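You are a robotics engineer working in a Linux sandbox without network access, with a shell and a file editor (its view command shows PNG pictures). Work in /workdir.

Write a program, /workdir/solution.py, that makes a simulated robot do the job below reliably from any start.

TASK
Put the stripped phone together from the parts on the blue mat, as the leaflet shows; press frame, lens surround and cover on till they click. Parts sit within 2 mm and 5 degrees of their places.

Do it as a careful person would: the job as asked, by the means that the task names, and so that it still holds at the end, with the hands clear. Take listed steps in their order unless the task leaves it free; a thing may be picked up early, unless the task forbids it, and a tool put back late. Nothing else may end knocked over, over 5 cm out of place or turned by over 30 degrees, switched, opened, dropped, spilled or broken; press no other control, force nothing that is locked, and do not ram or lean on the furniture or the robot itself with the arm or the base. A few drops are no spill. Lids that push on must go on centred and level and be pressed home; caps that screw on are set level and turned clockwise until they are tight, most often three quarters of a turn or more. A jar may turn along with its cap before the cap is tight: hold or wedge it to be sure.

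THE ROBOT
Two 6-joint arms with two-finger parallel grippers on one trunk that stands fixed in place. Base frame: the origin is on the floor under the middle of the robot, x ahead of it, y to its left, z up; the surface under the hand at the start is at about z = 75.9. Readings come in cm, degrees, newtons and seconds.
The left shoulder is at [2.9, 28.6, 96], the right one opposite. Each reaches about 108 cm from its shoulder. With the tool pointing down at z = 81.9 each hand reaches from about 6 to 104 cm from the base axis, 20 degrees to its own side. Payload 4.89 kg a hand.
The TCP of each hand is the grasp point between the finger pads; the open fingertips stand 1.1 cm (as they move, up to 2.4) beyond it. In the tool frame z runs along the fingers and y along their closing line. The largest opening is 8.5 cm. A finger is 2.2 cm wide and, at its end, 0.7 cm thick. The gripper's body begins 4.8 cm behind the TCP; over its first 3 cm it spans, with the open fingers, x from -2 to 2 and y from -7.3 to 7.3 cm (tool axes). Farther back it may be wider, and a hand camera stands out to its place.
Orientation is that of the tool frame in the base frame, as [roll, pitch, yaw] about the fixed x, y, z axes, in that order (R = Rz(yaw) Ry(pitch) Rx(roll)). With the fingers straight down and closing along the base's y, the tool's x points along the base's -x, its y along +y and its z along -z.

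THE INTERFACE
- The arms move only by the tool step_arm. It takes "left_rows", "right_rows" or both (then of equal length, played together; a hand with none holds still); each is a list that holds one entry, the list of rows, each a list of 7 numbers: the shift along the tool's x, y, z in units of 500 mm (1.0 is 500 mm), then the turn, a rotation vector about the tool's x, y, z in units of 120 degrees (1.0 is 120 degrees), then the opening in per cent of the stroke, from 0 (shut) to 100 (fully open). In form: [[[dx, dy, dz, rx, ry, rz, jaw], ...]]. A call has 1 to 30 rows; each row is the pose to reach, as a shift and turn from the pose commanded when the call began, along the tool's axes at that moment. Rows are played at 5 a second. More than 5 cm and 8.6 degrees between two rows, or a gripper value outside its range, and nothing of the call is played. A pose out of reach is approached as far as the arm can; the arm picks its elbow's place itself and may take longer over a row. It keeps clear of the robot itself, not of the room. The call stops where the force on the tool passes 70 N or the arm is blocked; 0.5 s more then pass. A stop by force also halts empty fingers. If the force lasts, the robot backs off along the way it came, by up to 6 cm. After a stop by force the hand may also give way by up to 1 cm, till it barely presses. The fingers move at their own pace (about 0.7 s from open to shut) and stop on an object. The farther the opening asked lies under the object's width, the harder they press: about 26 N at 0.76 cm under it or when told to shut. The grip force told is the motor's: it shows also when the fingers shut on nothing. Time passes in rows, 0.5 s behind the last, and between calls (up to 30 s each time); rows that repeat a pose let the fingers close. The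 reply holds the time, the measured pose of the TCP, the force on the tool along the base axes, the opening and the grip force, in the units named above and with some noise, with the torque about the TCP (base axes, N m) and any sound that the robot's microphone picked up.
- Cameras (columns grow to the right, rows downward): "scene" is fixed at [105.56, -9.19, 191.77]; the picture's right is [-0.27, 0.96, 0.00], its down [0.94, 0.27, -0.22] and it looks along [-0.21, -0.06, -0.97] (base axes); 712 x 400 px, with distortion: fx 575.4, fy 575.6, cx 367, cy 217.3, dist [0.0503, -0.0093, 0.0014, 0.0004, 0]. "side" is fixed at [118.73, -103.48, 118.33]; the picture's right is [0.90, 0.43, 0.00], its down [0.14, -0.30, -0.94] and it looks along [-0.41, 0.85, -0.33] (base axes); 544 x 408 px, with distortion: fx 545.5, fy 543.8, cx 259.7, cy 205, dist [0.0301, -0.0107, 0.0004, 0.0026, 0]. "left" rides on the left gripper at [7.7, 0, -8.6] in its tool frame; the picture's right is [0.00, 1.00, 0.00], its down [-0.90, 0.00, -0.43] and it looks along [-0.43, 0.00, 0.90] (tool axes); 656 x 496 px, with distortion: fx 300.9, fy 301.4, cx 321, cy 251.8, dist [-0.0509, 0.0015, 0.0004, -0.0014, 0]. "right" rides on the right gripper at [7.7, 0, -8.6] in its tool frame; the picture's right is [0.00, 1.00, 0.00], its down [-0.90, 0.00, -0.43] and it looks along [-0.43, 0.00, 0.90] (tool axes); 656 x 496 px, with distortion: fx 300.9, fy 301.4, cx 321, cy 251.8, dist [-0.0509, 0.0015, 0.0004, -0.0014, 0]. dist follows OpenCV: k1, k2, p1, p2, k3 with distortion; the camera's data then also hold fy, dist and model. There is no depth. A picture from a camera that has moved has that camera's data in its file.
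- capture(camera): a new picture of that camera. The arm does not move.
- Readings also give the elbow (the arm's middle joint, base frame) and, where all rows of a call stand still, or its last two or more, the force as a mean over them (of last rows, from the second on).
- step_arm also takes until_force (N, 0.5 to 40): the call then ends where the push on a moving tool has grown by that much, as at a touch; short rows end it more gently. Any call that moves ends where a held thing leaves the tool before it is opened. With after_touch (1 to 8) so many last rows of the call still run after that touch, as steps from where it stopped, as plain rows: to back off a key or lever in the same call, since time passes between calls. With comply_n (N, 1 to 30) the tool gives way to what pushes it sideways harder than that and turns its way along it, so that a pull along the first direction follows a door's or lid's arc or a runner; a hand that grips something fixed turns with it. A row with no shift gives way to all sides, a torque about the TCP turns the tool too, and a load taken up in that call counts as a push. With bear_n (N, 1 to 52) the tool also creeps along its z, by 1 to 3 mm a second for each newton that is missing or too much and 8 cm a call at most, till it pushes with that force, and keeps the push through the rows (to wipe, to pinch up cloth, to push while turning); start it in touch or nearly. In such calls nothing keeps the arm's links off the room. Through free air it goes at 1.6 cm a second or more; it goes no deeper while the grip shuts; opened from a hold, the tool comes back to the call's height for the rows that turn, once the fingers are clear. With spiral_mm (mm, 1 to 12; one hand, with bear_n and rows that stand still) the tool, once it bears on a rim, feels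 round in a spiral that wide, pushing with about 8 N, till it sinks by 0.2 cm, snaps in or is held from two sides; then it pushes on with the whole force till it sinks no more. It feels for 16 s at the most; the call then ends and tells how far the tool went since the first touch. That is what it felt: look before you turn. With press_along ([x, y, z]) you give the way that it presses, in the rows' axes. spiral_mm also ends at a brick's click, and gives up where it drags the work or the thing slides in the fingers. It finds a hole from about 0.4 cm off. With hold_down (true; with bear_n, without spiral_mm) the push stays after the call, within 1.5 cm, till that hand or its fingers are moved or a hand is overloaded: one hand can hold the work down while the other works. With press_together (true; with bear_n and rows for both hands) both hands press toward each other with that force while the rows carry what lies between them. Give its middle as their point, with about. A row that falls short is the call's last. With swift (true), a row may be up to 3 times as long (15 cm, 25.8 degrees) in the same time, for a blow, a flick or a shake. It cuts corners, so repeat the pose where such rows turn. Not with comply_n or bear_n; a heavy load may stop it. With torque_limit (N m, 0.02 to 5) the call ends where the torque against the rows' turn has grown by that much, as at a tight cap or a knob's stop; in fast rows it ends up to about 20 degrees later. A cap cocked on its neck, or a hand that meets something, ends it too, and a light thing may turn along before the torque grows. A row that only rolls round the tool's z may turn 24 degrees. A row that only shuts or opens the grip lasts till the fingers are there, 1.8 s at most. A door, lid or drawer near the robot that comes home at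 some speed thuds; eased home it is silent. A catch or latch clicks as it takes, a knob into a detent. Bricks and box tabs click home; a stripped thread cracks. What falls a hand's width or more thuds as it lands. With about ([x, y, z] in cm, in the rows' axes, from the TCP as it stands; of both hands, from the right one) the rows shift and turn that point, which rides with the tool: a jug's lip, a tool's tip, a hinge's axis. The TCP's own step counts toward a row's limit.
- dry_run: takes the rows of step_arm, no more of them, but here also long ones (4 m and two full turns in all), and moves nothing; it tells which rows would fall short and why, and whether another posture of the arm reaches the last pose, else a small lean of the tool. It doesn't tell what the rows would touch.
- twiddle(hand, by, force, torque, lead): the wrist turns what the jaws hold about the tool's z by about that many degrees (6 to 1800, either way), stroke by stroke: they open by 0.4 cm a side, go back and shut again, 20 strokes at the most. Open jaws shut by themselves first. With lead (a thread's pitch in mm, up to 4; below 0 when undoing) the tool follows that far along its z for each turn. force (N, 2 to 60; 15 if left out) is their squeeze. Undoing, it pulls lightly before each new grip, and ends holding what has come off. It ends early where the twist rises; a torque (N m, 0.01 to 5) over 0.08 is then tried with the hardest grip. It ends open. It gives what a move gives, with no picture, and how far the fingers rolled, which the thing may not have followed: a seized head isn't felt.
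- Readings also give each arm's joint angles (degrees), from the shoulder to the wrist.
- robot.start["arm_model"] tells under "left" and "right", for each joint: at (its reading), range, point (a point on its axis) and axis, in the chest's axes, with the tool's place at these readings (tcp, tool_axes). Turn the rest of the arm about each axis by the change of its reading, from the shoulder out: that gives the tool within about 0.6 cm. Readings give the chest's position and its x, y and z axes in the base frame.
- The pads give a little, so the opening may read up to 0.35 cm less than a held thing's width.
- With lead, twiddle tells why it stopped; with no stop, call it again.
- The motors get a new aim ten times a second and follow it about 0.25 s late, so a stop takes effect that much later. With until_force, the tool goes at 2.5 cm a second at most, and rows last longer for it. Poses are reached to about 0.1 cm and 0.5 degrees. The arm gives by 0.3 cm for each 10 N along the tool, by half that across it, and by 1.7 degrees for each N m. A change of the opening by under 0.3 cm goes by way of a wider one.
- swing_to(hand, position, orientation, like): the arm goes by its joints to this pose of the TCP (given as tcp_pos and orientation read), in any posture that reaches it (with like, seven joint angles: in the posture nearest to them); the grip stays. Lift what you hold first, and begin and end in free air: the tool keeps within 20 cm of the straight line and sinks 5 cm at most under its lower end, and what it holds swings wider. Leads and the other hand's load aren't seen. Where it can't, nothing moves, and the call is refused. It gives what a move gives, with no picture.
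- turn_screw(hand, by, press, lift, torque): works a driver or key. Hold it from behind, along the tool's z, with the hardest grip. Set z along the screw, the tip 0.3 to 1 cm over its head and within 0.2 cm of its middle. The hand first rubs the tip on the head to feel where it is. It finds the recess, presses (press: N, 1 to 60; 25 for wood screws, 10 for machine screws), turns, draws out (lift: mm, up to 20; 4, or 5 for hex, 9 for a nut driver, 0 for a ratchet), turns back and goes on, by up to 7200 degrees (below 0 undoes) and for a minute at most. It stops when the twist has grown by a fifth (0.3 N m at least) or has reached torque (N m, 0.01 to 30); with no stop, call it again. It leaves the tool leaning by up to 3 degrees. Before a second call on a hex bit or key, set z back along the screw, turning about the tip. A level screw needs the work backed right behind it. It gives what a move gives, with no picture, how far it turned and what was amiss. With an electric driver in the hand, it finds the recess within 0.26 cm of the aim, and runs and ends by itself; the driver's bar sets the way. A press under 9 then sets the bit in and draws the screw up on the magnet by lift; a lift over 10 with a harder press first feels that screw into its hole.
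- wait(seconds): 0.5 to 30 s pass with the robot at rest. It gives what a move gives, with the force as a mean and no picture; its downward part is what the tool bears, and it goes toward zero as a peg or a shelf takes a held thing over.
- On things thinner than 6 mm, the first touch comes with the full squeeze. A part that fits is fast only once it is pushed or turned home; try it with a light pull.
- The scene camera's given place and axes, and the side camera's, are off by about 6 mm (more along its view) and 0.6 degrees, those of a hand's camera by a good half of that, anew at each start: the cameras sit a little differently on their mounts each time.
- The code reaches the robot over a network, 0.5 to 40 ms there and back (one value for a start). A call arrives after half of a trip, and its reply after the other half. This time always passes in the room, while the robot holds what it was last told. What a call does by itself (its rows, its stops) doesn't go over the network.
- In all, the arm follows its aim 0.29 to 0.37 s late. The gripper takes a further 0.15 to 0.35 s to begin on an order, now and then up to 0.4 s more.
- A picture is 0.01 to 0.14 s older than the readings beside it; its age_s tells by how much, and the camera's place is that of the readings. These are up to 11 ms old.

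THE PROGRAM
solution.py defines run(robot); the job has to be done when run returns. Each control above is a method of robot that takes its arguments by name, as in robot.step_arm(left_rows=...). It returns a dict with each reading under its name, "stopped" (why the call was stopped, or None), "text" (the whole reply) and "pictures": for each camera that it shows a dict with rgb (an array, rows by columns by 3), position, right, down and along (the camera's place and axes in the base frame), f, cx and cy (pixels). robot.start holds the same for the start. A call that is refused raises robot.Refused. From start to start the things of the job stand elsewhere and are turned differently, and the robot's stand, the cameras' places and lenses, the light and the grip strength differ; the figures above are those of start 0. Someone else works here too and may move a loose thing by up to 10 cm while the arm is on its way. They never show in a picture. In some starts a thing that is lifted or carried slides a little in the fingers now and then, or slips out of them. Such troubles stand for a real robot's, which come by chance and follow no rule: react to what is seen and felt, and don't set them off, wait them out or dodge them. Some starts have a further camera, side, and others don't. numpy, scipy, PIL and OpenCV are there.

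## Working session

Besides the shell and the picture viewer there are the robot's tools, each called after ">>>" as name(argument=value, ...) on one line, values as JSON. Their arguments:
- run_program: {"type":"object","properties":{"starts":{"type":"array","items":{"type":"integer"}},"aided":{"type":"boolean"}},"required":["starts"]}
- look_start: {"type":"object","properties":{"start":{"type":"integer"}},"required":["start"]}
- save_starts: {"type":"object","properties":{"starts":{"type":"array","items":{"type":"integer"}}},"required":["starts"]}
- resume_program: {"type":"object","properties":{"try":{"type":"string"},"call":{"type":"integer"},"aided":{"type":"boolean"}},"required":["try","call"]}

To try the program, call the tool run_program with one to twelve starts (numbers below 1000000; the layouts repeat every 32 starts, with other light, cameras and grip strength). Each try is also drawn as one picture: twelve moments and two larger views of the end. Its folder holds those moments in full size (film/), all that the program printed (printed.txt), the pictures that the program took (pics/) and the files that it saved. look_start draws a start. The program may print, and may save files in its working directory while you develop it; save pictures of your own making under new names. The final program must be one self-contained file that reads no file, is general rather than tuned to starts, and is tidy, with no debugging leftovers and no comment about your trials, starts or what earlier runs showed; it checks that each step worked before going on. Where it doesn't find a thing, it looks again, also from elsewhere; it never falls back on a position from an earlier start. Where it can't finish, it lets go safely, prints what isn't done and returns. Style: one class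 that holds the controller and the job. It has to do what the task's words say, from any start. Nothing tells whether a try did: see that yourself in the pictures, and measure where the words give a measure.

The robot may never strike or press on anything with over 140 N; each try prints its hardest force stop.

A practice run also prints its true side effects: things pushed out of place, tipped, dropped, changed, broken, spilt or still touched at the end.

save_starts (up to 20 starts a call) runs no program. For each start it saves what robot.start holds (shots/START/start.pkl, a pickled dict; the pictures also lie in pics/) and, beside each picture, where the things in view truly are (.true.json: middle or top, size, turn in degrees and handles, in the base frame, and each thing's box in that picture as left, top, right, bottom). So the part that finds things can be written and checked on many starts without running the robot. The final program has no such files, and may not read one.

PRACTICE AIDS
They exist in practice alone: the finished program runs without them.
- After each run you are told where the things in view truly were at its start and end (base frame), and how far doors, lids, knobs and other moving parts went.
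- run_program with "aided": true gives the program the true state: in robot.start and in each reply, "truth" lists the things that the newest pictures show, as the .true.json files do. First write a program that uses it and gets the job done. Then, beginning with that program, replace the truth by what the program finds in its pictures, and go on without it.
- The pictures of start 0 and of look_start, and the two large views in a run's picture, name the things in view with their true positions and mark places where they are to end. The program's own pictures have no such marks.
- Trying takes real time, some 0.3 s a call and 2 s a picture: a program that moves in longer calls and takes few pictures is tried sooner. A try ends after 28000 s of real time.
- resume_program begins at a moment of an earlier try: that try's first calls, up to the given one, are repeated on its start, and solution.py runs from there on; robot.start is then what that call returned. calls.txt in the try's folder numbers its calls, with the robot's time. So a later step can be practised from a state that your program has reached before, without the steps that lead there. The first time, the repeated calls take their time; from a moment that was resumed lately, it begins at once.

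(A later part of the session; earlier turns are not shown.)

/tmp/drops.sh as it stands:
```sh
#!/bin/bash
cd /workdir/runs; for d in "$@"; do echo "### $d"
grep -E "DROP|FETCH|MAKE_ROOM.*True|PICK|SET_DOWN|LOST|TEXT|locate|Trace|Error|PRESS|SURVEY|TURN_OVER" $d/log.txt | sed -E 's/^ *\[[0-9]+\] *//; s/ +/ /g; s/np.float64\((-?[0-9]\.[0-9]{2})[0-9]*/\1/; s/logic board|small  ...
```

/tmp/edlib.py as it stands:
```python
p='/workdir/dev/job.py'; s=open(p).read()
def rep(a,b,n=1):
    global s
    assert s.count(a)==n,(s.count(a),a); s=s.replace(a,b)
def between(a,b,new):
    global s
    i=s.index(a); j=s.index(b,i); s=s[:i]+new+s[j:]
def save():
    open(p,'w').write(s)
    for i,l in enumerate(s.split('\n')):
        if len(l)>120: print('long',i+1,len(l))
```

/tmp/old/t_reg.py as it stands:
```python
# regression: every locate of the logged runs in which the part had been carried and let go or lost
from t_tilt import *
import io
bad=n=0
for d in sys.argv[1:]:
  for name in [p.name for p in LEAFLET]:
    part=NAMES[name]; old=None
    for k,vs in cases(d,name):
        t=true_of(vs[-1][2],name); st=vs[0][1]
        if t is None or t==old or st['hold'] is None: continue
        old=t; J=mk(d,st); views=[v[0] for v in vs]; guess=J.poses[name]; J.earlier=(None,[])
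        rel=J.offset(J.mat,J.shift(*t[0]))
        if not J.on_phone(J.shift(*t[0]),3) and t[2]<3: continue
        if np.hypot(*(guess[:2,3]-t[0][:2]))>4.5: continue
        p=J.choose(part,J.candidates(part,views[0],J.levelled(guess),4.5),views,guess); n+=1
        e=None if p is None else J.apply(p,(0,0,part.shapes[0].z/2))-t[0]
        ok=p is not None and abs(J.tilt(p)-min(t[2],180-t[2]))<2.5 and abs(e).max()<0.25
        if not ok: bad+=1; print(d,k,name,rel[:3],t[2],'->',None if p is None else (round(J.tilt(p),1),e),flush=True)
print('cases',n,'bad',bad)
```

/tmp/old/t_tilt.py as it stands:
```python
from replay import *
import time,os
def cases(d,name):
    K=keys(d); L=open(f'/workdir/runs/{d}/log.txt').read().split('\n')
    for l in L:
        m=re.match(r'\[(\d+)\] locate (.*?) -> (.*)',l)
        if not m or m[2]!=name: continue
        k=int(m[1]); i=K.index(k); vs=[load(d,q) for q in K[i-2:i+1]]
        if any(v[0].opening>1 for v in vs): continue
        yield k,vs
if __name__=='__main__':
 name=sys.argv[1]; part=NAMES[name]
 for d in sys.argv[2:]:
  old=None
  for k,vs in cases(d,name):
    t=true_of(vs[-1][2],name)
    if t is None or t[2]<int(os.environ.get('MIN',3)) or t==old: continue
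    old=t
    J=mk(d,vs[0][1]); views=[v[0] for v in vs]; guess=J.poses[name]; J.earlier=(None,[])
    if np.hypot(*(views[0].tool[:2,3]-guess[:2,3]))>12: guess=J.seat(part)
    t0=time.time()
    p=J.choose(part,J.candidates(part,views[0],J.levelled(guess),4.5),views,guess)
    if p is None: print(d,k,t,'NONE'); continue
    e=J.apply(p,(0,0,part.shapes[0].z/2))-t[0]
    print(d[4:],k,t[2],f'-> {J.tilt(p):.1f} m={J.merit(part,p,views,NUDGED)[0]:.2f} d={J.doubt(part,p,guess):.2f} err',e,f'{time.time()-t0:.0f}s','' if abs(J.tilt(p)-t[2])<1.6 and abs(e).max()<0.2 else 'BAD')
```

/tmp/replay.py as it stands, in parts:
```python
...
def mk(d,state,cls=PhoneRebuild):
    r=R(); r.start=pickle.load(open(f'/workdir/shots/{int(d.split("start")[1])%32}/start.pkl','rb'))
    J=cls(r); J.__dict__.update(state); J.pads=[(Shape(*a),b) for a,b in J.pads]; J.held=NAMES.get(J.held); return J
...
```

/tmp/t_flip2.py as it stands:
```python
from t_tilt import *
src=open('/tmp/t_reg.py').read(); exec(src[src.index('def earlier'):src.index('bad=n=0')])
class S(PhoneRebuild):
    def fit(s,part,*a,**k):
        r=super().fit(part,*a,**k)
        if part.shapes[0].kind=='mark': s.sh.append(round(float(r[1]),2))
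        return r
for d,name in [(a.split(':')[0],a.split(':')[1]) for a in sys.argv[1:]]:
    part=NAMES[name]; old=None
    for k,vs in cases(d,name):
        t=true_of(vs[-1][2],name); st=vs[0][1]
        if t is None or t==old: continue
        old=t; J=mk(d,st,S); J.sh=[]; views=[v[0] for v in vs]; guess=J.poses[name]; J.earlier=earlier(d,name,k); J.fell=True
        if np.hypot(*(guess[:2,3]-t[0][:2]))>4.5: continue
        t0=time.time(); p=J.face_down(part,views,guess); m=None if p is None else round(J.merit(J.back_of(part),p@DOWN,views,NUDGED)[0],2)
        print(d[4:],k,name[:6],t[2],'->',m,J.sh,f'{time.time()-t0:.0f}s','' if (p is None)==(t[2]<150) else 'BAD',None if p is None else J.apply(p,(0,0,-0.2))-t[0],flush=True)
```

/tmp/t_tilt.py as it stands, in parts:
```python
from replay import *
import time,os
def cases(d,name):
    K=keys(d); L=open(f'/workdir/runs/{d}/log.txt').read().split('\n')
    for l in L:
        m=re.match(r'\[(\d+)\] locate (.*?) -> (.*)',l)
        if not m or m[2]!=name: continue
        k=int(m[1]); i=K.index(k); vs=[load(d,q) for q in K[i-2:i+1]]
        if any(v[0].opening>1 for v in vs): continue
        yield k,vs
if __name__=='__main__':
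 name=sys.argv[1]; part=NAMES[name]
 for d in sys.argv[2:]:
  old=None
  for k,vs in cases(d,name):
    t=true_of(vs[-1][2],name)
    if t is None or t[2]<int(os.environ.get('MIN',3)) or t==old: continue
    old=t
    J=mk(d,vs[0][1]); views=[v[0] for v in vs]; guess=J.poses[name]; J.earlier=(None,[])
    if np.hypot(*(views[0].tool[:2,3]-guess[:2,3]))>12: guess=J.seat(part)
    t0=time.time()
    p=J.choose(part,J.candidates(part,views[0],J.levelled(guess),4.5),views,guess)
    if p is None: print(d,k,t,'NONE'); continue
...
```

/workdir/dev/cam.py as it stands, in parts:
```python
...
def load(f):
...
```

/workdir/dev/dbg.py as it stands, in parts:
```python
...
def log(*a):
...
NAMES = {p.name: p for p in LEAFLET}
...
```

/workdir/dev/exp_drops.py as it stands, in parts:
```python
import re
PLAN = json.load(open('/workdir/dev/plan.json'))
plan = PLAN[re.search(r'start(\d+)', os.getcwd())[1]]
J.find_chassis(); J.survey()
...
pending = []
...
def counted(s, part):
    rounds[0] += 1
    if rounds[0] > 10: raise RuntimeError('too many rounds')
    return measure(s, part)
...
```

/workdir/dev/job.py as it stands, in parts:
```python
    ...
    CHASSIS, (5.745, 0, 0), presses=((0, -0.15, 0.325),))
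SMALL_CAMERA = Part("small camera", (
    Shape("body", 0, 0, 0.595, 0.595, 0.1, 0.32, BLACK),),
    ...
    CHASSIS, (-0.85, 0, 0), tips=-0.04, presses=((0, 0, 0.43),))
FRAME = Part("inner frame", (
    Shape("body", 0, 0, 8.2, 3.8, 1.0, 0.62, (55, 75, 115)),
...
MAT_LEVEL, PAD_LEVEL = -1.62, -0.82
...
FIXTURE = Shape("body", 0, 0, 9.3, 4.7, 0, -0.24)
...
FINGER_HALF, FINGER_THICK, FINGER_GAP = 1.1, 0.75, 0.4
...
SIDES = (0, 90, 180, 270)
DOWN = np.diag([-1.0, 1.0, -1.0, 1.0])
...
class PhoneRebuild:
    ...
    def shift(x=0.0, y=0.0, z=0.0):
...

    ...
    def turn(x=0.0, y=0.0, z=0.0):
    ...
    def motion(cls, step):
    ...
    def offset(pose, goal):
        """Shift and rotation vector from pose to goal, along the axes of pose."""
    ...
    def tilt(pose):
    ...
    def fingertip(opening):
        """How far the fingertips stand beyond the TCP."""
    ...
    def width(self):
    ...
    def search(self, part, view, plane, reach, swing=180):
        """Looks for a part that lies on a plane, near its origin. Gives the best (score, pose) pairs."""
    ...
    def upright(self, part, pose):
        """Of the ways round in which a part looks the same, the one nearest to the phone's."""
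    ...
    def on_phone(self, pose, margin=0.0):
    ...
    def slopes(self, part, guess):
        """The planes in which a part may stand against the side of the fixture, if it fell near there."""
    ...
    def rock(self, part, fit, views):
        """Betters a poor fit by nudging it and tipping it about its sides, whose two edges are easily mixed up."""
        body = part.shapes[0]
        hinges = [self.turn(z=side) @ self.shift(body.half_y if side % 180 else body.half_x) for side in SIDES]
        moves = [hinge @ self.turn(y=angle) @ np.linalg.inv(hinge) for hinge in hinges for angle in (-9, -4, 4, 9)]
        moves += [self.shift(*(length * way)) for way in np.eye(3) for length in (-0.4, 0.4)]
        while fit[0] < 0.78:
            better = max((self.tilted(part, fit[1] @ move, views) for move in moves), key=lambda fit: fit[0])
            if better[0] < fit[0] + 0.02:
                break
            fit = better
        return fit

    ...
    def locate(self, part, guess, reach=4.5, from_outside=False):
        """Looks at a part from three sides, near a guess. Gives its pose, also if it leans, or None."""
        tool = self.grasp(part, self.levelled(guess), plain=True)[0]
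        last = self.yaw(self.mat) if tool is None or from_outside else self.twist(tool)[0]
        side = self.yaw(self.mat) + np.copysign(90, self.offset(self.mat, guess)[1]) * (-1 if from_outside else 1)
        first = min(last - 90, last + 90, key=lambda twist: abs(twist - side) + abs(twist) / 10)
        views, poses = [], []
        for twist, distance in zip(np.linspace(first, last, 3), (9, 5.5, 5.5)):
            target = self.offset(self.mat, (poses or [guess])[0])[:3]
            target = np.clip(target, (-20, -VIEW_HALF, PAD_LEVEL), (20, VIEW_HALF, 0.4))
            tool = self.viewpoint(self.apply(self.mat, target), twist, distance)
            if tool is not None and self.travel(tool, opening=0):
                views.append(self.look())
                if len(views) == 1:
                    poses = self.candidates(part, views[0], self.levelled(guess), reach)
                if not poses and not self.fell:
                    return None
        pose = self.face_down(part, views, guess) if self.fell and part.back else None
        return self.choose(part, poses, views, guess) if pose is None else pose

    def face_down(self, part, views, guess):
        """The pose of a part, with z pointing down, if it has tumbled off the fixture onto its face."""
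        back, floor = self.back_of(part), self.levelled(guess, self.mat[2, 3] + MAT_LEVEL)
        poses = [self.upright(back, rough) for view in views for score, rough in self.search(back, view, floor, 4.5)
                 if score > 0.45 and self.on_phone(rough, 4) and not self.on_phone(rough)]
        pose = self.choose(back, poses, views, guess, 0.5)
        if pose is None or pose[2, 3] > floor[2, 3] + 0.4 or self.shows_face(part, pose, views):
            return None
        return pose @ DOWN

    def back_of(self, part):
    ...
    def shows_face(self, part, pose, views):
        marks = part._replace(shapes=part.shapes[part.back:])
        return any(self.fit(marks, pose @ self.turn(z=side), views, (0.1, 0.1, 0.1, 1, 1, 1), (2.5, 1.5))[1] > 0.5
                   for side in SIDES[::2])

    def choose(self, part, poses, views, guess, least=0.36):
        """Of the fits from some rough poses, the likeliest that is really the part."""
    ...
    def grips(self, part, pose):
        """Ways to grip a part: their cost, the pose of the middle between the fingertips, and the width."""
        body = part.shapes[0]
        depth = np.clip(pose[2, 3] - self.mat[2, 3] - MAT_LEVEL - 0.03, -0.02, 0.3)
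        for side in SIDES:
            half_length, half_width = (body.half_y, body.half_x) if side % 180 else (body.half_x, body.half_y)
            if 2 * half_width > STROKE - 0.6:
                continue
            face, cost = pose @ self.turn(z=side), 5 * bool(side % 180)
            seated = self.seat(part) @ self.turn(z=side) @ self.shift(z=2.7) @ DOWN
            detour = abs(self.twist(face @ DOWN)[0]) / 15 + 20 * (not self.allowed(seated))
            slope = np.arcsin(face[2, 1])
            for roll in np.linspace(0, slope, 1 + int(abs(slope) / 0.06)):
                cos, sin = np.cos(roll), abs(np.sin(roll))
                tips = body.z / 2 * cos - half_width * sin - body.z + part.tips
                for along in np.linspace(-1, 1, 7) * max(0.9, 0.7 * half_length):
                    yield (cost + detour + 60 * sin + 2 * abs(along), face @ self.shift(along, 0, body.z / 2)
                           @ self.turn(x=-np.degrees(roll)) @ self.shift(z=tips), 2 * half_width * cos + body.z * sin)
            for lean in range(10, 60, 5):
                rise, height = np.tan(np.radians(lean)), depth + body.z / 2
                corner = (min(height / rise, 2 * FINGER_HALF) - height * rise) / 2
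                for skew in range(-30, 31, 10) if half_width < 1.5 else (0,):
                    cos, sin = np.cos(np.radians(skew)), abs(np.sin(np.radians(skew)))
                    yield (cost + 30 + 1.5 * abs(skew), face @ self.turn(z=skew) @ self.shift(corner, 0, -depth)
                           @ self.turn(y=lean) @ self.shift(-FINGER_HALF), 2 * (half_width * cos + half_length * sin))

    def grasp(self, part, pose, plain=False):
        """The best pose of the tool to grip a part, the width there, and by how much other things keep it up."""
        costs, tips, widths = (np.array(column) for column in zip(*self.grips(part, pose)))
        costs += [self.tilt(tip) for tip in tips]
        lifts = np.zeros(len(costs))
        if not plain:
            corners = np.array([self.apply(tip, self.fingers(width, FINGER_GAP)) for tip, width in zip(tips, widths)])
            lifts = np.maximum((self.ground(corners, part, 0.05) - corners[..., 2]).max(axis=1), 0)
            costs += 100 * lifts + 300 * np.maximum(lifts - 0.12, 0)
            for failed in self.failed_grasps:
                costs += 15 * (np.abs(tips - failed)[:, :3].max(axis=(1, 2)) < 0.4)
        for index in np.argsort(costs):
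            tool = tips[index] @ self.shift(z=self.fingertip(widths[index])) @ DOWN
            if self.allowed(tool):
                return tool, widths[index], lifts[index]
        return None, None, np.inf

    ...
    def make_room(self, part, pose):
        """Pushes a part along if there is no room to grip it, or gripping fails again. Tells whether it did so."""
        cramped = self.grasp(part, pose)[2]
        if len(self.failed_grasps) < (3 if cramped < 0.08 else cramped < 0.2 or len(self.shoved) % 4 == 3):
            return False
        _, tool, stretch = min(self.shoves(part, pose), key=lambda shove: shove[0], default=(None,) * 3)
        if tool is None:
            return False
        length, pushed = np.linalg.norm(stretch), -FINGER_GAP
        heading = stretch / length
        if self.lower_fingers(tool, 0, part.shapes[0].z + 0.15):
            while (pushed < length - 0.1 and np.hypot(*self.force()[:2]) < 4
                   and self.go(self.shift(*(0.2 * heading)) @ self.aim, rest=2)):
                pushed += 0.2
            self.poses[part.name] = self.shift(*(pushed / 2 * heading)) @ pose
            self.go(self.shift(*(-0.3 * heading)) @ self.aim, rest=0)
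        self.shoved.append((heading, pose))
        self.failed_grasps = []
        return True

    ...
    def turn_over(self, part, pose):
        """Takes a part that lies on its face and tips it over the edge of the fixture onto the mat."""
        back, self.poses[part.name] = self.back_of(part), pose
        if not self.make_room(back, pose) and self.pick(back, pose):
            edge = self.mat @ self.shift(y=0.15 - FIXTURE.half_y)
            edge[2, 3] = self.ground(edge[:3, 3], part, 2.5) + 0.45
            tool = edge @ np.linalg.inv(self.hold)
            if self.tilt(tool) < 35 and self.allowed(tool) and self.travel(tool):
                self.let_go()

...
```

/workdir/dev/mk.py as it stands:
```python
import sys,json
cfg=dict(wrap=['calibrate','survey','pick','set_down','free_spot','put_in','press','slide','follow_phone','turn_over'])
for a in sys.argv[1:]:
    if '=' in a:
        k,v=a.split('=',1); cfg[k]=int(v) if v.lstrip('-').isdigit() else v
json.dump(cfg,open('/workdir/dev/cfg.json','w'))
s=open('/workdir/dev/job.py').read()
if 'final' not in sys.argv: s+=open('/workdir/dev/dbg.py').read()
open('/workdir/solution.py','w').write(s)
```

```bash
cd /workdir; cp dev/job_v7.py solution.py; /tmp/drops.sh 033_start{9,11,25,22,3,38,10,4,2,5,6,14} | cut -c1-520; for s in 9 11 25 22 4; do echo "== $s"; grep -E "TRUTH (lens|phone loud|large)|DROP|TURN_OVER" runs/033_start$s/log.txt | cut -c1-110 | head -24; done
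```

```text
### 033_start9
survey (0.0,12.8,-0.8 r-0,0,-0) P snap PRESS  -> (-0.01), True) OK True (-4.6,-20.7,-0.8 r-0,0,0) P  
  DROP 3,-4.9: (2.8,-6.6,-1.6 r3,-179,0) P TURN (0.0,-6.7,-1.6 r-0,0,0) P  
  DROP 3.6,-3.2: (3.5,-3.1,0.5 r-0,0,0) P  
  DROP 3.2,-4.4: (3.0,-4.7,-0.4 r59,2,-1) SHOVE none none survey none none none survey none none none survey none none none survey none none none survey none none none survey none none none survey none none none survey none none none survey none Traceback (most recent call last): RuntimeError: too many rounds 

### 033_start11
survey (-0.,12.7,-0.8 r0,0,-0) P snap PRESS  -> (-0.01), True) OK True (-4.5,-20.8,-0.8 r0,0,0) P  
  DROP 2.5,-5.3: (2.4,-5.1,-0.7 r46,0,-0) P D (1.4,10.0,-1.6 r0,0,-0) P  
  DROP 3,-4.8: (2.9,-4.7,-0.5 r66,0,0) SHOVE (2.8,-7.0,-1.6 r-0,-180,0) P TURN (0.3,-7.2,-1.6 r-0,0,17) P  
  DROP 3.4,-3.9: (3.3,-4.8,-0.6 r61,0,0) SHOVE none none survey none none none survey none none none survey none none none survey none none none survey none none none survey none none none survey none none none survey none none none survey none Traceback (most recent call last): RuntimeError: too many rounds 

### 033_start25
survey (0.0,12.7,-0.8 r-0,0,-0) P snap PRESS  -> (-0.03), True) OK True (-4.5,-20.7,-0.8 r0,-0,0) P D (-9.4,-18.9,-1.6 r0,0,0) P  
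  DROP 2.6,-5.8: (2.1,-5.5,-0.9 r32,-3,7) P D (1.4,10.0,-1.6 r-0,0,8) P  
  DROP 3,-4.95: (2.8,-7.2,-1.6 r-0,179,-0) P TURN (-0.3,-7.0,-1.6 r-0,0,0) P  
  DROP 3.2,-4.6: (3.1,-7.0,-1.6 r-0,-180,0) P TURN none none survey none none none none survey none none none none survey none none none none survey none none none none survey none none none none survey none none none none survey none none none none survey none none none none survey none none Traceback (most recent call last): RuntimeError: too many rounds 

### 033_start22
survey (2.5,-26.2,-0.8 r0,0,-0) P D (-9.5,-10.0,-1.6 r0,0,-0) P  
  DROP -4.6,-5.2: (-4.5,-5.0,-0.8 r55,-1,-3) P D (-9.4,-10.0,-1.6 r0,0,-3) P  
  DROP -4.6,-4.7: (-4.7,-6.6,-1.6 r-3,-179,-0) P TURN (-0.0,-6.6,-1.6 r0,0,5) P  
  DROP -5.5,-2: (-5.5,-1.9,0.3 r0,0,-0) P  
  DROP -5,-4.0: (-5.0,-4.8,-0.7 r70,-0,-0) SHOVE none none survey none (-6.9,-1.0,0.4 r-0,0,-89) p-FAIL none none survey none none none survey none none none survey none none none survey none none none survey none none none survey none none none survey none Traceback (most recent call last): RuntimeError: too many rounds 

### 033_start3
survey (2.5,-26.2,-0.8 r0,0,0) P  
  DROP -4.6,-4.9: (-4.7,-6.8,-1.6 r6,-179,-0) P TURN (0.0,-6.4,-1.6 r0,-0,-0) P  
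  DROP -5,-3.8: (-4.9,-4.0,0.1 r26,9,-3) P  
  DROP -4.5,-4.8: (-4.9,-6.8,-1.6 r-31,-177,-0) P TURN (-0.0,-6.7,-1.6 r-0,-0,-8) P  
  DROP -4.3,-5.6: (-4.0,-5.1,-0.8 r48,0,-0) P D (-9.9,-9.9,-1.6 r0,0,-0) P PRESS  -> (-0.01), True) OK True 

### 033_start38
survey (2.4,-20.8,-0.8 r0,-0,-0) P  
  DROP -4.5,-5.3: (-4.2,-5.1,-0.6 r38,4,-10) p-FAIL (-4.0,-5.2,-0.6 r35,3,-9) P D (-9.5,-9.9,-1.6 r-0,-0,-8) P  
  DROP -4.8,-4.8: (-5.0,-4.9,-0.4 r46,0,1) P D (-9.4,-9.8,-1.6 r-0,-0,1) P  
  DROP -5.3,-3.3: (-5.3,-3.2,0.3 r-0,-0,1) P  
  DROP -4.4,-5.9: (-3.9,-6.2,-1.6 r0,-0,4) P PRESS  -> (0.02), True) OK True 

### 033_start10
survey (2.4,-20.7,-0.8 r0,0,-0) P D (-10.0,-10.0,-1.6 r0,-0,0) P  
  DROP -7.5,-4.9: (-7.7,-4.7,-0.2 r57,-8,9) P D (-9.4,-10.1,-1.6 r-0,-0,17) P  
  DROP -7.5,-4.5: (-7.4,-4.7,-0.4 r63,-1,-2) P D (-10.0,-9.9,-1.6 r0,-0,-22) P  
  DROP -7.8,-5.5: (-7.8,-5.0,-1.6 r-2,-179,-0) P TURN (0.2,-4.8,-0.4 r48,2,-7) P D (-10.1,-10.1,-1.6 r-0,0,3) P PRESS  -> (-0.02), True) OK True 

### 033_start4
survey (7.8,-12.9,-0.8 r0,0,0) P PRESS  -> (0.04), True) OK True (8.5,-25.7,-0.8 r-0,0,-0) P D (4.5,-9.0,-1.6 r-0,0,-0) P PRESS  -> (0.02), True) OK True (8.5,-20.7,-0.8 r-0,0,0) P D (4.5,-9.0,-1.6 r0,0,1) P  
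  DROP 7,-4.8: (7.4,-5.7,-1.6 r-7,179,0) P TURN none none survey (-6.2,2.0,0.3 r0,0,0) p-FAIL none (-6.6,2.1,0.2 r-0,-0,-0) SHOVE none (-6.6,2.1,-0.0 r0,-0,0) p-FAIL none (-6.6,2.2,0.1 r0,-0,0) SHOVE none none survey (-9.6,2.1,-2.3 r4,-11,-3) p-FAIL none (-6.6,2.2,0.0 r0,-0,0) p-FAIL (-6.6,2.3,0.0 r-0,-0,-0) p-FAIL survey (-7.2,-2.6,-0.0 r-0,-0,1) p-FAIL (-6.5,1.7,0.0 r0,-0,0) p-FAIL Traceback (most recent call last): RuntimeError: too many rounds 

### 033_start2
survey (7.7,-12.9,-0.8 r0,-0,0) P D (-9.9,-11.,-1.6 r0,0,0) P  
  DROP 6.5,-5: (6.5,-5.0,-0.1 r26,0,0) P D (-9.8,-11.0,-1.6 r0,0,0) P  
  DROP 7,-7.5: (7.1,-7.5,-0.3 r8,0,0) P D (-9.8,-10.9,-1.6 r0,0,0) LOST p-FAIL (-9.9,-10.8,-1.6 r0,0,0) P  
  DROP 6.2,-2.5: (6.0,-2.3,0.2 r0,0,0) P <left> LOST  
  DROP 6.8,-6.3: (6.5,-6.4,-0.5 r19,0,-0) P D (-9.8,-11.0,-1.6 r0,-0,-0) P PRESS  -> (-0.00), True) OK True 

### 033_start5
survey (-2.4,-12.4,-0.8 r-0,-0,-0) P <left> LOST  
  DROP -1.7,-6.4: (-1.9,-8.6,-1.1 r-9,-0,-0) SHOVE (-8.2,-8.6,-1.1 r-10,-0,-0) P D (-2.6,-12.4,-0.8 r0,-0,-0) P  
  DROP -1.4,-4.2: (-1.3,-4.7,-0.3 r25,-0,-0) SHOVE (-1.2,-4.0,0.0 r25,-0,-0) P D (-2.5,-12.4,-0.8 r-0,-0,0) P  
  DROP -1.8,-7.0: (-1.8,-6.9,-0.6 r17,0,0) SHOVE (-8.1,-7.4,-0.9 r13,0,0) P D (-2.6,-12.5,-0.8 r-0,-0,1) P  
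  DROP -1.1,-2: (-1.0,-2.0,0.2 r-0,-0,-0) P PRESS  -> (0.01), True) OK True 

### 033_start6
survey (0.0,12.7,-0.8 r0,0,-0) P  
  DROP 0,8: (0.0,7.9,-0.3 r-7,-0,0) P  
  DROP 0,5: (0.0,4.8,-0.1 r-9,-0,0) P  
  DROP 0,2.5: (0.0,2.6,-0.0 r-5,-0,-0) P snap PRESS  -> (-0.01), True) OK True (-4.5,-20.7,-0.8 r0,0,0) P snap PRESS  -> (-0.00), True) OK True (1.8,24.2,-0.8 r-0,0,-0) P  
  DROP 0.3,6: (0.3,5.9,0.1 r-14,-0,1) P snap PRESS  -> (0.00), True) OK True 

### 033_start14
survey (-4.5,-26.2,-0.8 r-0,-0,-0) P  
  DROP -5.5,-4.7: (-5.4,-5.8,-1.6 r0,-0,17) P  
  DROP -5.3,-5.1: (-4.6,-6.3,-1.6 r0,-0,34) P D (-9.5,-7.1,-1.6 r0,-0,15) P  
  DROP -5.8,-3.9: (-5.8,-4.0,0.4 r0,-0,-1) p-FAIL (-5.8,-4.2,0.1 r0,-0,-1) P PRESS  -> (0.01), True) OK True (-2.5,-12.5,-0.8 r-0,-0,-0) P  
  DROP -1.7,-6.6: (-1.7,-6.9,-0.6 r15,2,-0) SHOVE (-5.9,-7.4,-0.8 r14,0,5) SHOVE (-6.6,-7.5,-0.8 r15,0,6) SHOVE (-6.7,-7.5,-0.8 r15,0,6) P D (-1.8,-12.5,-0.8 r-0,-0,-1) P PRESS  -> (0.00), True) OK True 

== 9
[78]     TRUTH lens surround ([78.3, -1.8, 78.6], -89.0, 7, [78.2, 79.1])
[79] DROP lens surround 3 -4.9 0 1.0150901755283002
[83]    TRUTH lens surround ([85.7, 12.3, 76.7], 92.0, 180, [76.5, 77.0])
[97]      TRUTH lens surround ([85.7, 12.3, 77.8], 92.0, 180, [77.5, 78.0])
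[100] TURN_OVER lens surround -> None
[102]    TRUTH lens surround ([82.9, 12.3, 76.7], -90.0, 0, [76.5, 77.0])
[119]     TRUTH lens surround ([83.0, 12.3, 77.8], -90.0, 1, [77.5, 78.0])
[120] DROP lens surround 3.6 -3.2 0 1.0151627045034957
[125]    TRUTH lens surround ([86.4, 15.8, 79.0], -90.0, 0, [78.7, 79.2])
[139]     TRUTH lens surround ([86.5, 15.8, 79.9], -89.0, 0, [79.7, 80.2])
[140] DROP lens surround 3.2 -4.4 0 1.0152208435956567
[144]    TRUTH lens surround ([85.9, 14.0, 77.7], -90.0, 62, [76.4, 79.0])
[173]    TRUTH lens surround ([85.9, 13.4, 77.8], -90.0, 90, [76.5, 79.1])
== 11
[85]     TRUTH lens surround ([73.3, -11.8, 78.5], -90.0, 0, [78.3, 78.7])
[86] DROP lens surround 2.5 -5.3 0 1.0148662216986395
[90]    TRUTH lens surround ([80.3, 3.7, 77.5], -90.0, 46, [76.4, 78.6])
[107]     TRUTH lens surround ([80.3, 3.7, 78.5], -90.0, 46, [77.3, 79.6])
[116]    TRUTH lens surround ([79.3, 19.0, 76.7], -90.0, 0, [76.5, 77.0])
[131]     TRUTH lens surround ([79.2, 19.1, 77.8], -90.0, 0, [77.6, 78.0])
[132] DROP lens surround 3 -4.8 0 1.0148771684757207
[136]    TRUTH lens surround ([80.7, 4.0, 77.7], -90.0, 66, [76.4, 79.0])
[165]    TRUTH lens surround ([80.7, 1.9, 76.7], 90.0, 180, [76.5, 77.0])
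[182]      TRUTH lens surround ([80.6, 2.0, 77.8], 90.0, 179, [77.5, 78.0])
[185] TURN_OVER lens surround -> None
[187]    TRUTH lens surround ([78.1, 1.8, 76.7], -72.0, 0, [76.5, 77.0])
[205]     TRUTH lens surround ([78.1, 1.9, 77.8], -72.0, 1, [77.5, 78.0])
[206] DROP lens surround 3.4 -3.9 0 1.0148743867516998
[210]    TRUTH lens surround ([81.1, 4.0, 77.7], -90.0, 61, [76.4, 78.9])
[238]    TRUTH lens surround ([81.1, 3.3, 77.8], -90.0, 90, [76.5, 79.1])
== 25
[84]     TRUTH lens surround ([78.2, -16.8, 78.6], -89.0, 7, [78.2, 79.0])
[94]    TRUTH lens surround ([73.4, -15.0, 76.7], -90.0, 0, [76.5, 77.0])
[108]     TRUTH lens surround ([73.4, -15.0, 77.8], -90.0, 3, [77.5, 78.1])
[109] DROP lens surround 2.6 -5.8 0 1.0152433165584824
[113]    TRUTH lens surround ([85.0, -1.7, 77.4], -80.0, 34, [76.3, 78.5])
[128]     TRUTH lens surround ([84.9, -1.7, 78.4], -81.0, 34, [77.3, 79.4])
[137]    TRUTH lens surround ([84.2, 14.0, 76.7], -82.0, 0, [76.5, 77.0])
[151]     TRUTH lens surround ([84.2, 14.1, 77.8], -82.0, 3, [77.5, 78.1])
[152] DROP lens surround 3 -4.95 0 1.0153544904487148
[156]    TRUTH lens surround ([85.7, -3.3, 76.7], 90.0, 180, [76.5, 77.0])
[171]      TRUTH lens surround ([85.7, -3.3, 77.8], 91.0, 179, [77.5, 78.0])
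[174] TURN_OVER lens surround -> None
[176]    TRUTH lens surround ([82.4, -3.1, 76.7], -90.0, 0, [76.5, 77.0])
[195]     TRUTH lens surround ([82.4, -3.2, 77.8], -89.0, 1, [77.5, 78.1])
[196] DROP lens surround 3.2 -4.6 0 1.01550136486037
[200]    TRUTH lens surround ([86.0, -3.1, 76.7], 89.0, 180, [76.5, 77.0])
[215]      TRUTH lens surround ([86.0, -3.1, 77.8], 90.0, 180, [77.5, 78.0])
[218] TURN_OVER lens surround -> None
[220]    TRUTH lens surround ([82.7, -1.1, 77.7], 90.0, 126, [76.5, 78.9])
== 22
[55]     TRUTH phone loudspeaker ([85.3, -17.3, 78.6], -91.0, 2, [78.3, 78.8])
[65]    TRUTH phone loudspeaker ([73.2, -1.0, 76.7], -90.0, 0, [76.5, 76.9])
[80]     TRUTH phone loudspeaker ([73.1, -1.0, 77.8], -90.0, 1, [77.6, 78.0])
[81] DROP loudspeaker -4.6 -5.2 0 0.75
[85]    TRUTH phone loudspeaker ([78.2, 3.8, 77.4], -94.0, 56, [76.5, 78.4])
[100]     TRUTH phone loudspeaker ([78.2, 3.8, 78.4], -93.0, 56, [77.5, 79.4])
[109]    TRUTH phone loudspeaker ([73.3, -1.0, 76.7], -94.0, 0, [76.5, 76.9])
[126]     TRUTH phone loudspeaker ([73.3, -1.0, 77.8], -95.0, 1, [77.6, 78.1])
[127] DROP loudspeaker -4.6 -4.7 0 0.75
[131]    TRUTH phone loudspeaker ([78.0, 2.4, 76.7], 88.0, 180, [76.5, 76.9])
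[146]      TRUTH phone loudspeaker ([78.0, 2.4, 77.7], 88.0, 180, [77.5, 77.9])
[149] TURN_OVER loudspeaker -> None
[151]    TRUTH phone loudspeaker ([82.7, 2.3, 76.7], -84.0, 0, [76.5, 76.9])
[166]     TRUTH phone loudspeaker ([82.7, 2.3, 77.7], -84.0, 1, [77.5, 78.0])
[167] DROP loudspeaker -5.5 -2 0 0.75
[171]    TRUTH phone loudspeaker ([77.2, 7.0, 78.6], -90.0, 0, [78.4, 78.8])
[185]     TRUTH phone loudspeaker ([77.2, 7.0, 79.6], -90.0, 2, [79.3, 79.9])
[186] DROP loudspeaker -5 -4.0 0 0.75
[190]    TRUTH phone loudspeaker ([77.7, 4.0, 77.5], -91.0, 69, [76.5, 78.5])
[219]    TRUTH phone loudspeaker ([77.7, 3.6, 77.5], -92.0, 90, [76.5, 78.5])
== 4
[133]     TRUTH large camera ([81.3, -11.8, 78.5], -89.0, 2, [78.3, 78.8])
[142]    TRUTH large camera ([77.4, 0.0, 76.7], -89.0, 0, [76.5, 76.9])
[156]     TRUTH large camera ([77.4, 0.0, 77.7], -89.0, 1, [77.5, 77.9])
[157] DROP large camera 7 -4.8 0 0.75
[161]    TRUTH large camera ([80.2, 3.3, 76.7], 95.0, 180, [76.5, 76.9])
[175]      TRUTH large camera ([80.3, 3.2, 77.8], 95.0, 179, [77.6, 78.0])
[178] TURN_OVER large camera -> None
[180]    TRUTH large camera ([72.8, 4.6, 78.1], 92.0, 175, [77.9, 78.4])
```

```bash
cd /workdir; cat > /tmp/ed11.py <<'E'
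from edlib import *
rep('''        """Ways to grip a part: their cost, the pose of the middle between the fingertips, and the width."""
''','''        """Ways to grip a part: their cost, the pose of the middle between the fingertips, and the width.

        The fingers stand upright on the part or lean along it; a part that stands steeply is taken higher up.
        """
''')
rep('''            for lean in range(10, 60, 5):
                rise, height = np.tan(np.radians(lean)), depth + body.z / 2
                corner = (min(height / rise, 2 * FINGER_HALF) - height * rise) / 2
''','''            uphill = 0.6 * half_length * max(face[2, 0], 0) ** 3
            for lean in range(10, 60, 5):
                rise, height = np.tan(np.radians(lean)), depth + body.z / 2
                corner = uphill + (min(height / rise, 2 * FINGER_HALF) - height * rise) / 2
''')
between('''        poses = [self.upright(back, rough) for view in views''','''        return pose @ DOWN
''','''        found = [pair for view in views for pair in self.search(back, view, floor, 4.5) if not self.on_phone(pair[1])]
        for plane in self.slopes(part, guess):
            found += self.search(back, views[0], plane, (4.5, 1.5))[:1]
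        pose = self.choose(back, [self.upright(back, rough) for score, rough in found if score > 0.45], views, guess, 0.5)
        if pose is None or self.shows_face(part, pose, views) or (pose[2, 3] > floor[2, 3] + 0.4 and self.tilt(pose) < 25):
            return None
''')
rep('if self.fell and part.back else None','if views and self.fell and part.back else None')
rep('edge = self.mat @ self.shift(y=0.15 - FIXTURE.half_y)','edge = self.mat @ self.shift(y=min(0.15, part.shapes[0].half_y - 0.85) - FIXTURE.half_y)')
save()
E
cd /tmp; python3 ed11.py
cat > /tmp/t_up.py <<'E'
from t_tilt import *
for d,name in [('033_start9','lens surround'),('033_start11','lens surround'),('033_start25','lens surround'),('033_start22','loudspeaker'),('033_start3','loudspeaker'),('033_start38','socket board'),('033_start10','socket board'),('033_start2','logic board')]:
    part=NAMES[name]
    for l in open(f'/workdir/runs/{d}/log.txt'):
        m=re.match(r'\[(\d+)\] +locate '+name+r' -> \[(.*?)\]',l)
        if not m: continue
        step=np.array(m[2].split(),float); v,st,tr=load(d,int(m[1])); J=mk(d,st); pose=J.mat@J.motion(step)
        if J.tilt(pose)<20: continue
        tool,w,lift=J.grasp(part,pose)
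        print(d[4:],name[:6],step.round(1),'lift',round(lift,2),'tips',J.offset(pose,tool@DOWN@J.shift(z=-J.fingertip(w))).round(1),'tool tilt',round(J.tilt(tool)))
E
python3 t_up.py; python3 t_flip2.py "033_start25:lens surround" "033_start22:loudspeaker" "033_start10:socket board" "033_start11:lens surround" "033_start3:loudspeaker" "033_start38:socket board" "033_start9:lens surround"
```

```text
long 864 122
long 865 123
start9 lens s [ 3.1 -4.8 -0.5 59.1  2.2 -1.1] lift 0.24 tips [  0.   -0.2   0.2 -23.5  23.5  87.8] tool tilt 29
start11 lens s [ 2.4 -5.2 -0.7 46.3  0.7 -0.1] lift 0.0 tips [  0.   -0.5   0.5 -39.   39.   83.7] tool tilt 4
start11 lens s [ 2.9 -4.8 -0.5 66.3  0.2  0.5] lift 0.09 tips [  0.   -0.1   0.3 -27.4  27.4  86.9] tool tilt 31
start11 lens s [ 3.4 -4.8 -0.6 61.4  0.1  0.2] lift 0.3 tips [  0.   -0.2   0.3 -27.4  27.4  86.9] tool tilt 26
start25 lens s [ 2.2 -5.6 -0.9 33.  -3.3  7.8] lift 0.0 tips [ -0.   -0.6   0.3 -27.4  27.4  86.9] tool tilt 6
start22 loudsp [-4.6 -5.1 -0.8 55.7 -1.  -3.5] lift 0.16 tips [  0.2  -0.4   0.5 -47.6  33.3 102. ] tool tilt 16
start22 loudsp [-5.1 -4.9 -0.7 70.2 -0.6 -0.3] lift 0.45 tips [  0.   -0.2   0.4 -31.3  31.3  86. ] tool tilt 30
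start3 loudsp [-4.9 -4.1  0.2 26.6  9.  -3.4] lift 0.0 tips [-0.  0.  0. -0. -0. -0.] tool tilt 28
start3 loudsp [-4.1 -5.2 -0.9 48.6  0.5 -0.3] lift 0.0 tips [  0.   -0.5   0.5 -39.   39.   83.7] tool tilt 1
start38 socket [ -4.2  -5.2  -0.6  38.    4.  -10.4] lift 0.0 tips [ -0.   0.   0.  -0.  -0. -90.] tool tilt 38
start38 socket [-4.1 -5.2 -0.6 35.7  3.6 -9. ] lift 0.0 tips [  0.1  -0.6   0.3 -30.4  25.5  96.5] tool tilt 1
start38 socket [-5.  -5.  -0.5 46.7  0.5  1. ] lift 0.0 tips [ -0.   0.   0.   0.  -0. -90.] tool tilt 47
start10 socket [-7.8 -4.7 -0.2 57.5 -8.3 10. ] lift 0.0 tips [  0.   -0.3   0.5 -35.2  35.2  84.9] tool tilt 17
start10 socket [-7.4 -4.7 -0.4 63.  -1.  -2.2] lift 0.04 tips [  0.   -0.2   0.3 -27.4  27.4  86.9] tool tilt 28
start10 socket [ 0.2 -4.8 -0.5 48.3  3.  -7.2] lift 0.0 tips [ -0.1  -0.4   0.6 -38.2  45.5  73.4] tool tilt 15
start2 logic  [ 6.6 -5.  -0.1 26.7  0.4  0.5] lift 0.0 tips [ -0.   -0.5   0.2 -19.6  19.6  88.4] tool tilt 2
start25 76 lens s 0 -> None [0.92] 2s  None
start25 100 lens s 0 -> None [0.89] 1s  None
start25 119 lens s 34 -> None [0.91] 5s  None
start25 143 lens s 0 -> None [0.89] 2s  None
start25 162 lens s 180 -> 0.59 [0.08, 0.0] 2s  [ 0.04 -0.03  0.02]
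start25 182 lens s 0 -> None [0.91] 1s  None
start25 206 lens s 180 -> 0.58 [0.09, 0.0] 2s  [ 0.01 -0.03  0.02]
start25 226 lens s 126 -> 0.72 [0.0, 0.0] 5s BAD [ 0.09  0.11 -0.05]
start22 39 loudsp 0 -> None [] 1s  None
start22 71 loudsp 0 -> None [1.0] 2s  None
start22 91 loudsp 56 -> None [0.89] 4s  None
start22 115 loudsp 0 -> None [1.0] 1s  None
start22 137 loudsp 180 -> 0.9 [0.0, 0.13] 3s  [-0.04  0.01  0.  ]
start22 157 loudsp 0 -> None [1.0] 2s  None
start22 177 loudsp 0 -> None [] 1s  None
start22 196 loudsp 69 -> None [0.85] 2s  None
start22 225 loudsp 90 -> 0.61 [0.26, 0.18] 2s BAD [-0.05  0.42 -0.03]
start10 37 socket 0 -> None [0.94] 2s  None
start10 61 socket 0 -> None [0.97] 3s  None
start10 83 socket 58 -> None [] 3s  None
start10 107 socket 0 -> None [0.99] 2s  None
start10 126 socket 63 -> None [] 2s  None
start10 151 socket 0 -> None [0.96] 1s  None
start10 172 socket 42 -> None [0.86] 5s  None
start10 191 socket 49 -> None [0.87] 2s  None
start10 215 socket 0 -> None [0.98] 2s  None
start11 72 lens s 0 -> None [0.9] 2s  None
start11 96 lens s 46 -> None [0.81] 5s  None
start11 122 lens s 0 -> None [0.89] 1s  None
start11 142 lens s 66 -> None [0.79] 4s  None
start11 172 lens s 180 -> 0.5 [0.0, 0.0] 1s  [-0.07 -0.07 -0.01]
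start11 193 lens s 0 -> None [0.88] 2s  None
start11 216 lens s 61 -> None [0.79] 4s  None
start11 245 lens s 90 -> None [] 1s  None
start3 36 loudsp 0 -> None [] 1s  None
start3 57 loudsp 180 -> 1.02 [0.0, 0.0] 1s  [ 0.09 -0.09  0.01]
start3 77 loudsp 0 -> None [1.0] 1s  None
start3 97 loudsp 28 -> None [] 1s  None
start3 117 loudsp 180 -> 0.81 [0.0, 0.0] 2s  [ 0.07 -0.09  0.01]
start3 137 loudsp 0 -> None [1.0] 1s  None
start3 160 loudsp 49 -> 0.89 [0.25, 0.17] 4s BAD [-0.04  0.04  0.08]
start3 186 loudsp 0 -> None [1.0] 1s  None
start38 35 socket 0 -> None [0.98] 1s  None
start38 54 socket 38 -> None [0.91] 2s  None
start38 75 socket 37 -> None [0.89] 2s  None
start38 98 socket 0 -> None [1.0] 1s  None
start38 117 socket 50 -> None [0.86] 3s  None
start38 141 socket 0 -> None [0.97] 1s  None
start38 160 socket 0 -> None [] 1s  None
start38 180 socket 0 -> None [0.98] 1s  None
start9 69 lens s 0 -> None [0.89] 1s  None
start9 89 lens s 180 -> 0.6 [0.0, 0.0] 1s  [0.1  0.01 0.01]
start9 108 lens s 0 -> None [0.86] 1s  None
start9 131 lens s 0 -> None [] 0s  None
start9 150 lens s 62 -> None [0.73] 3s  None
start9 180 lens s 90 -> None [] 0s  None
```

```bash
cd /workdir; cat > /tmp/ed12.py <<'E'
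from edlib import *
between('''        found = [pair for view in views for pair in self.search(back''','''        return pose @ DOWN
''','''        poses = [self.upright(back, rough) for view in views for score, rough in self.search(back, view, floor, 4.5)
                 if score > 0.45 and not self.on_phone(rough)]
        pose = self.choose(back, poses, views, guess, 0.45)
        if pose is None or pose[2, 3] > floor[2, 3] + 0.4 or self.shows_face(part, pose, views):
            return None
''')
rep('if views and self.fell and part.back else None','if self.fell and part.back else None')
rep('for side in SIDES[::2])','for side in SIDES)')
between('''            uphill = 0.6''','''    def grasp(''','''            steep = max(face[2, 0], 0) ** 3
            depth = np.clip(pose[2, 3] - self.mat[2, 3] - MAT_LEVEL - 0.03, -0.02, 0.3) - 0.4 * steep
            for lean in range(10, 60, 5):
                rise, height = np.tan(np.radians(lean)), depth + body.z / 2
                corner = 0.8 * half_length * steep + (min(height / rise, 2 * FINGER_HALF) - height * rise) / 2
                for skew in range(-30, 31, 10) if half_width < 1.5 else (0,):
                    cos, sin = np.cos(np.radians(skew)), abs(np.sin(np.radians(skew)))
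                    yield (cost + 30 + 1.5 * abs(skew), face @ self.turn(z=skew) @ self.shift(corner, 0, -depth)
                           @ self.turn(y=lean) @ self.shift(-FINGER_HALF), 2 * (half_width * cos + half_length * sin))

''')
rep('''        depth = np.clip(pose[2, 3] - self.mat[2, 3] - MAT_LEVEL - 0.03, -0.02, 0.3)
        for side''','''        for side''')
save()
E
cd /tmp; python3 ed12.py; python3 t_up.py
```

```text
start9 lens s [ 3.1 -4.8 -0.5 59.1  2.2 -1.1] lift 0.09 tips [  0.   -0.2   0.5 -23.5  23.5  87.8] tool tilt 29
start11 lens s [ 2.4 -5.2 -0.7 46.3  0.7 -0.1] lift 0.0 tips [  0.   -0.4   0.6 -35.2  35.2  84.9] tool tilt 1
start11 lens s [ 2.9 -4.8 -0.5 66.3  0.2  0.5] lift 0.01 tips [  0.    0.1   0.9 -42.9  42.9  82.4] tool tilt 11
start11 lens s [ 3.4 -4.8 -0.6 61.4  0.1  0.2] lift 0.1 tips [  0.   -0.1   0.6 -27.4  27.4  86.9] tool tilt 26
start25 lens s [ 2.2 -5.6 -0.9 33.  -3.3  7.8] lift 0.0 tips [  0.   -0.6   0.4 -27.4  27.4  86.9] tool tilt 6
start22 loudsp [-4.6 -5.1 -0.8 55.7 -1.  -3.5] lift 0.09 tips [  0.1  -0.3   0.7 -39.   32.8  94.2] tool tilt 13
start22 loudsp [-5.1 -4.9 -0.7 70.2 -0.6 -0.3] lift 0.0 tips [  0.   -0.    0.9 -47.6  39.9  91.4] tool tilt 18
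start3 loudsp [-4.9 -4.1  0.2 26.6  9.  -3.4] lift 0.0 tips [-0.  0.  0. -0. -0. -0.] tool tilt 28
start3 loudsp [-4.1 -5.2 -0.9 48.6  0.5 -0.3] lift 0.0 tips [  0.   -0.4   0.7 -39.   39.   83.7] tool tilt 1
start38 socket [ -4.2  -5.2  -0.6  38.    4.  -10.4] lift 0.0 tips [ -0.   0.   0.  -0.  -0. -90.] tool tilt 38
start38 socket [-4.1 -5.2 -0.6 35.7  3.6 -9. ] lift 0.0 tips [  0.1  -0.6   0.4 -30.4  25.5  96.5] tool tilt 1
start38 socket [-5.  -5.  -0.5 46.7  0.5  1. ] lift 0.09 tips [ -0.   -0.3   0.8 -42.9  42.9  82.4] tool tilt 8
start10 socket [-7.8 -4.7 -0.2 57.5 -8.3 10. ] lift 0.0 tips [  0.   -0.1   0.8 -42.9  42.9  82.4] tool tilt 12
start10 socket [-7.4 -4.7 -0.4 63.  -1.  -2.2] lift 0.0 tips [  0.    0.1   0.9 -42.9  42.9  82.4] tool tilt 8
start10 socket [ 0.2 -4.8 -0.5 48.3  3.  -7.2] lift 0.09 tips [  0.1  -0.3   0.6 -39.   32.8  94.2] tool tilt 4
start2 logic  [ 6.6 -5.  -0.1 26.7  0.4  0.5] lift 0.0 tips [ -0.   -0.5   0.2 -19.6  19.6  88.4] tool tilt 2
```

```bash
cd /workdir; cat > /tmp/ed13.py <<'E'
from edlib import *
rep('''        cramped = self.grasp(part, pose)[2]
        if len(self.failed_grasps)''','''        cramped = self.grasp(part, pose)[2] if self.tilt(pose) < 45 else 0
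        if len(self.failed_grasps)''')
save()
E
(cd /tmp; python3 ed13.py); cp dev/job.py dev/job_v11.py
python3 - <<'E'
import json
s=open('/workdir/dev/exp_drops.py').read().replace('rounds[0] > 10','rounds[0] > 7'); open('/workdir/dev/exp_drops.py','w').write(s)
F=["inner frame",[]]
plan={
"9":[F,["lens surround",[[3.2,-4.4,0],[2.8,-5.1,0],[3.3,-4.1,0]]]],
"11":[F,["lens surround",[[3,-4.8,0],[3.4,-3.9,0],[2.5,-5.5,0]]]],
"25":[F,["lens surround",[[3.4,-4.0,0],[2.7,-5.2,0]]]],
"22":[["loudspeaker",[[-5,-4.0,0],[-4.6,-5.2,0],[-4.6,-4.7,0]]]],
"3":[["loudspeaker",[[-4.3,-5.4,0],[-4.9,-4.1,0],[-4.5,-5.05,0]]]],
"38":[["socket board",[[-4.8,-4.8,0],[-4.9,-4.5,0],[-4.5,-5.3,0]]]],
"10":[["socket board",[[-7.5,-4.9,0],[-7.5,-4.5,0]]]],
"4":[["logic board",[]],["small camera",[]],["large camera",[[7,-4.8,0],[5.4,-4.8,0]]]],
}
json.dump(plan,open('/workdir/dev/plan.json','w'))
E
python3 dev/mk.py exp=/workdir/dev/exp_drops.py; python3 -c "import ast;ast.parse(open('solution.py').read())"
```

```text
(no output)
```

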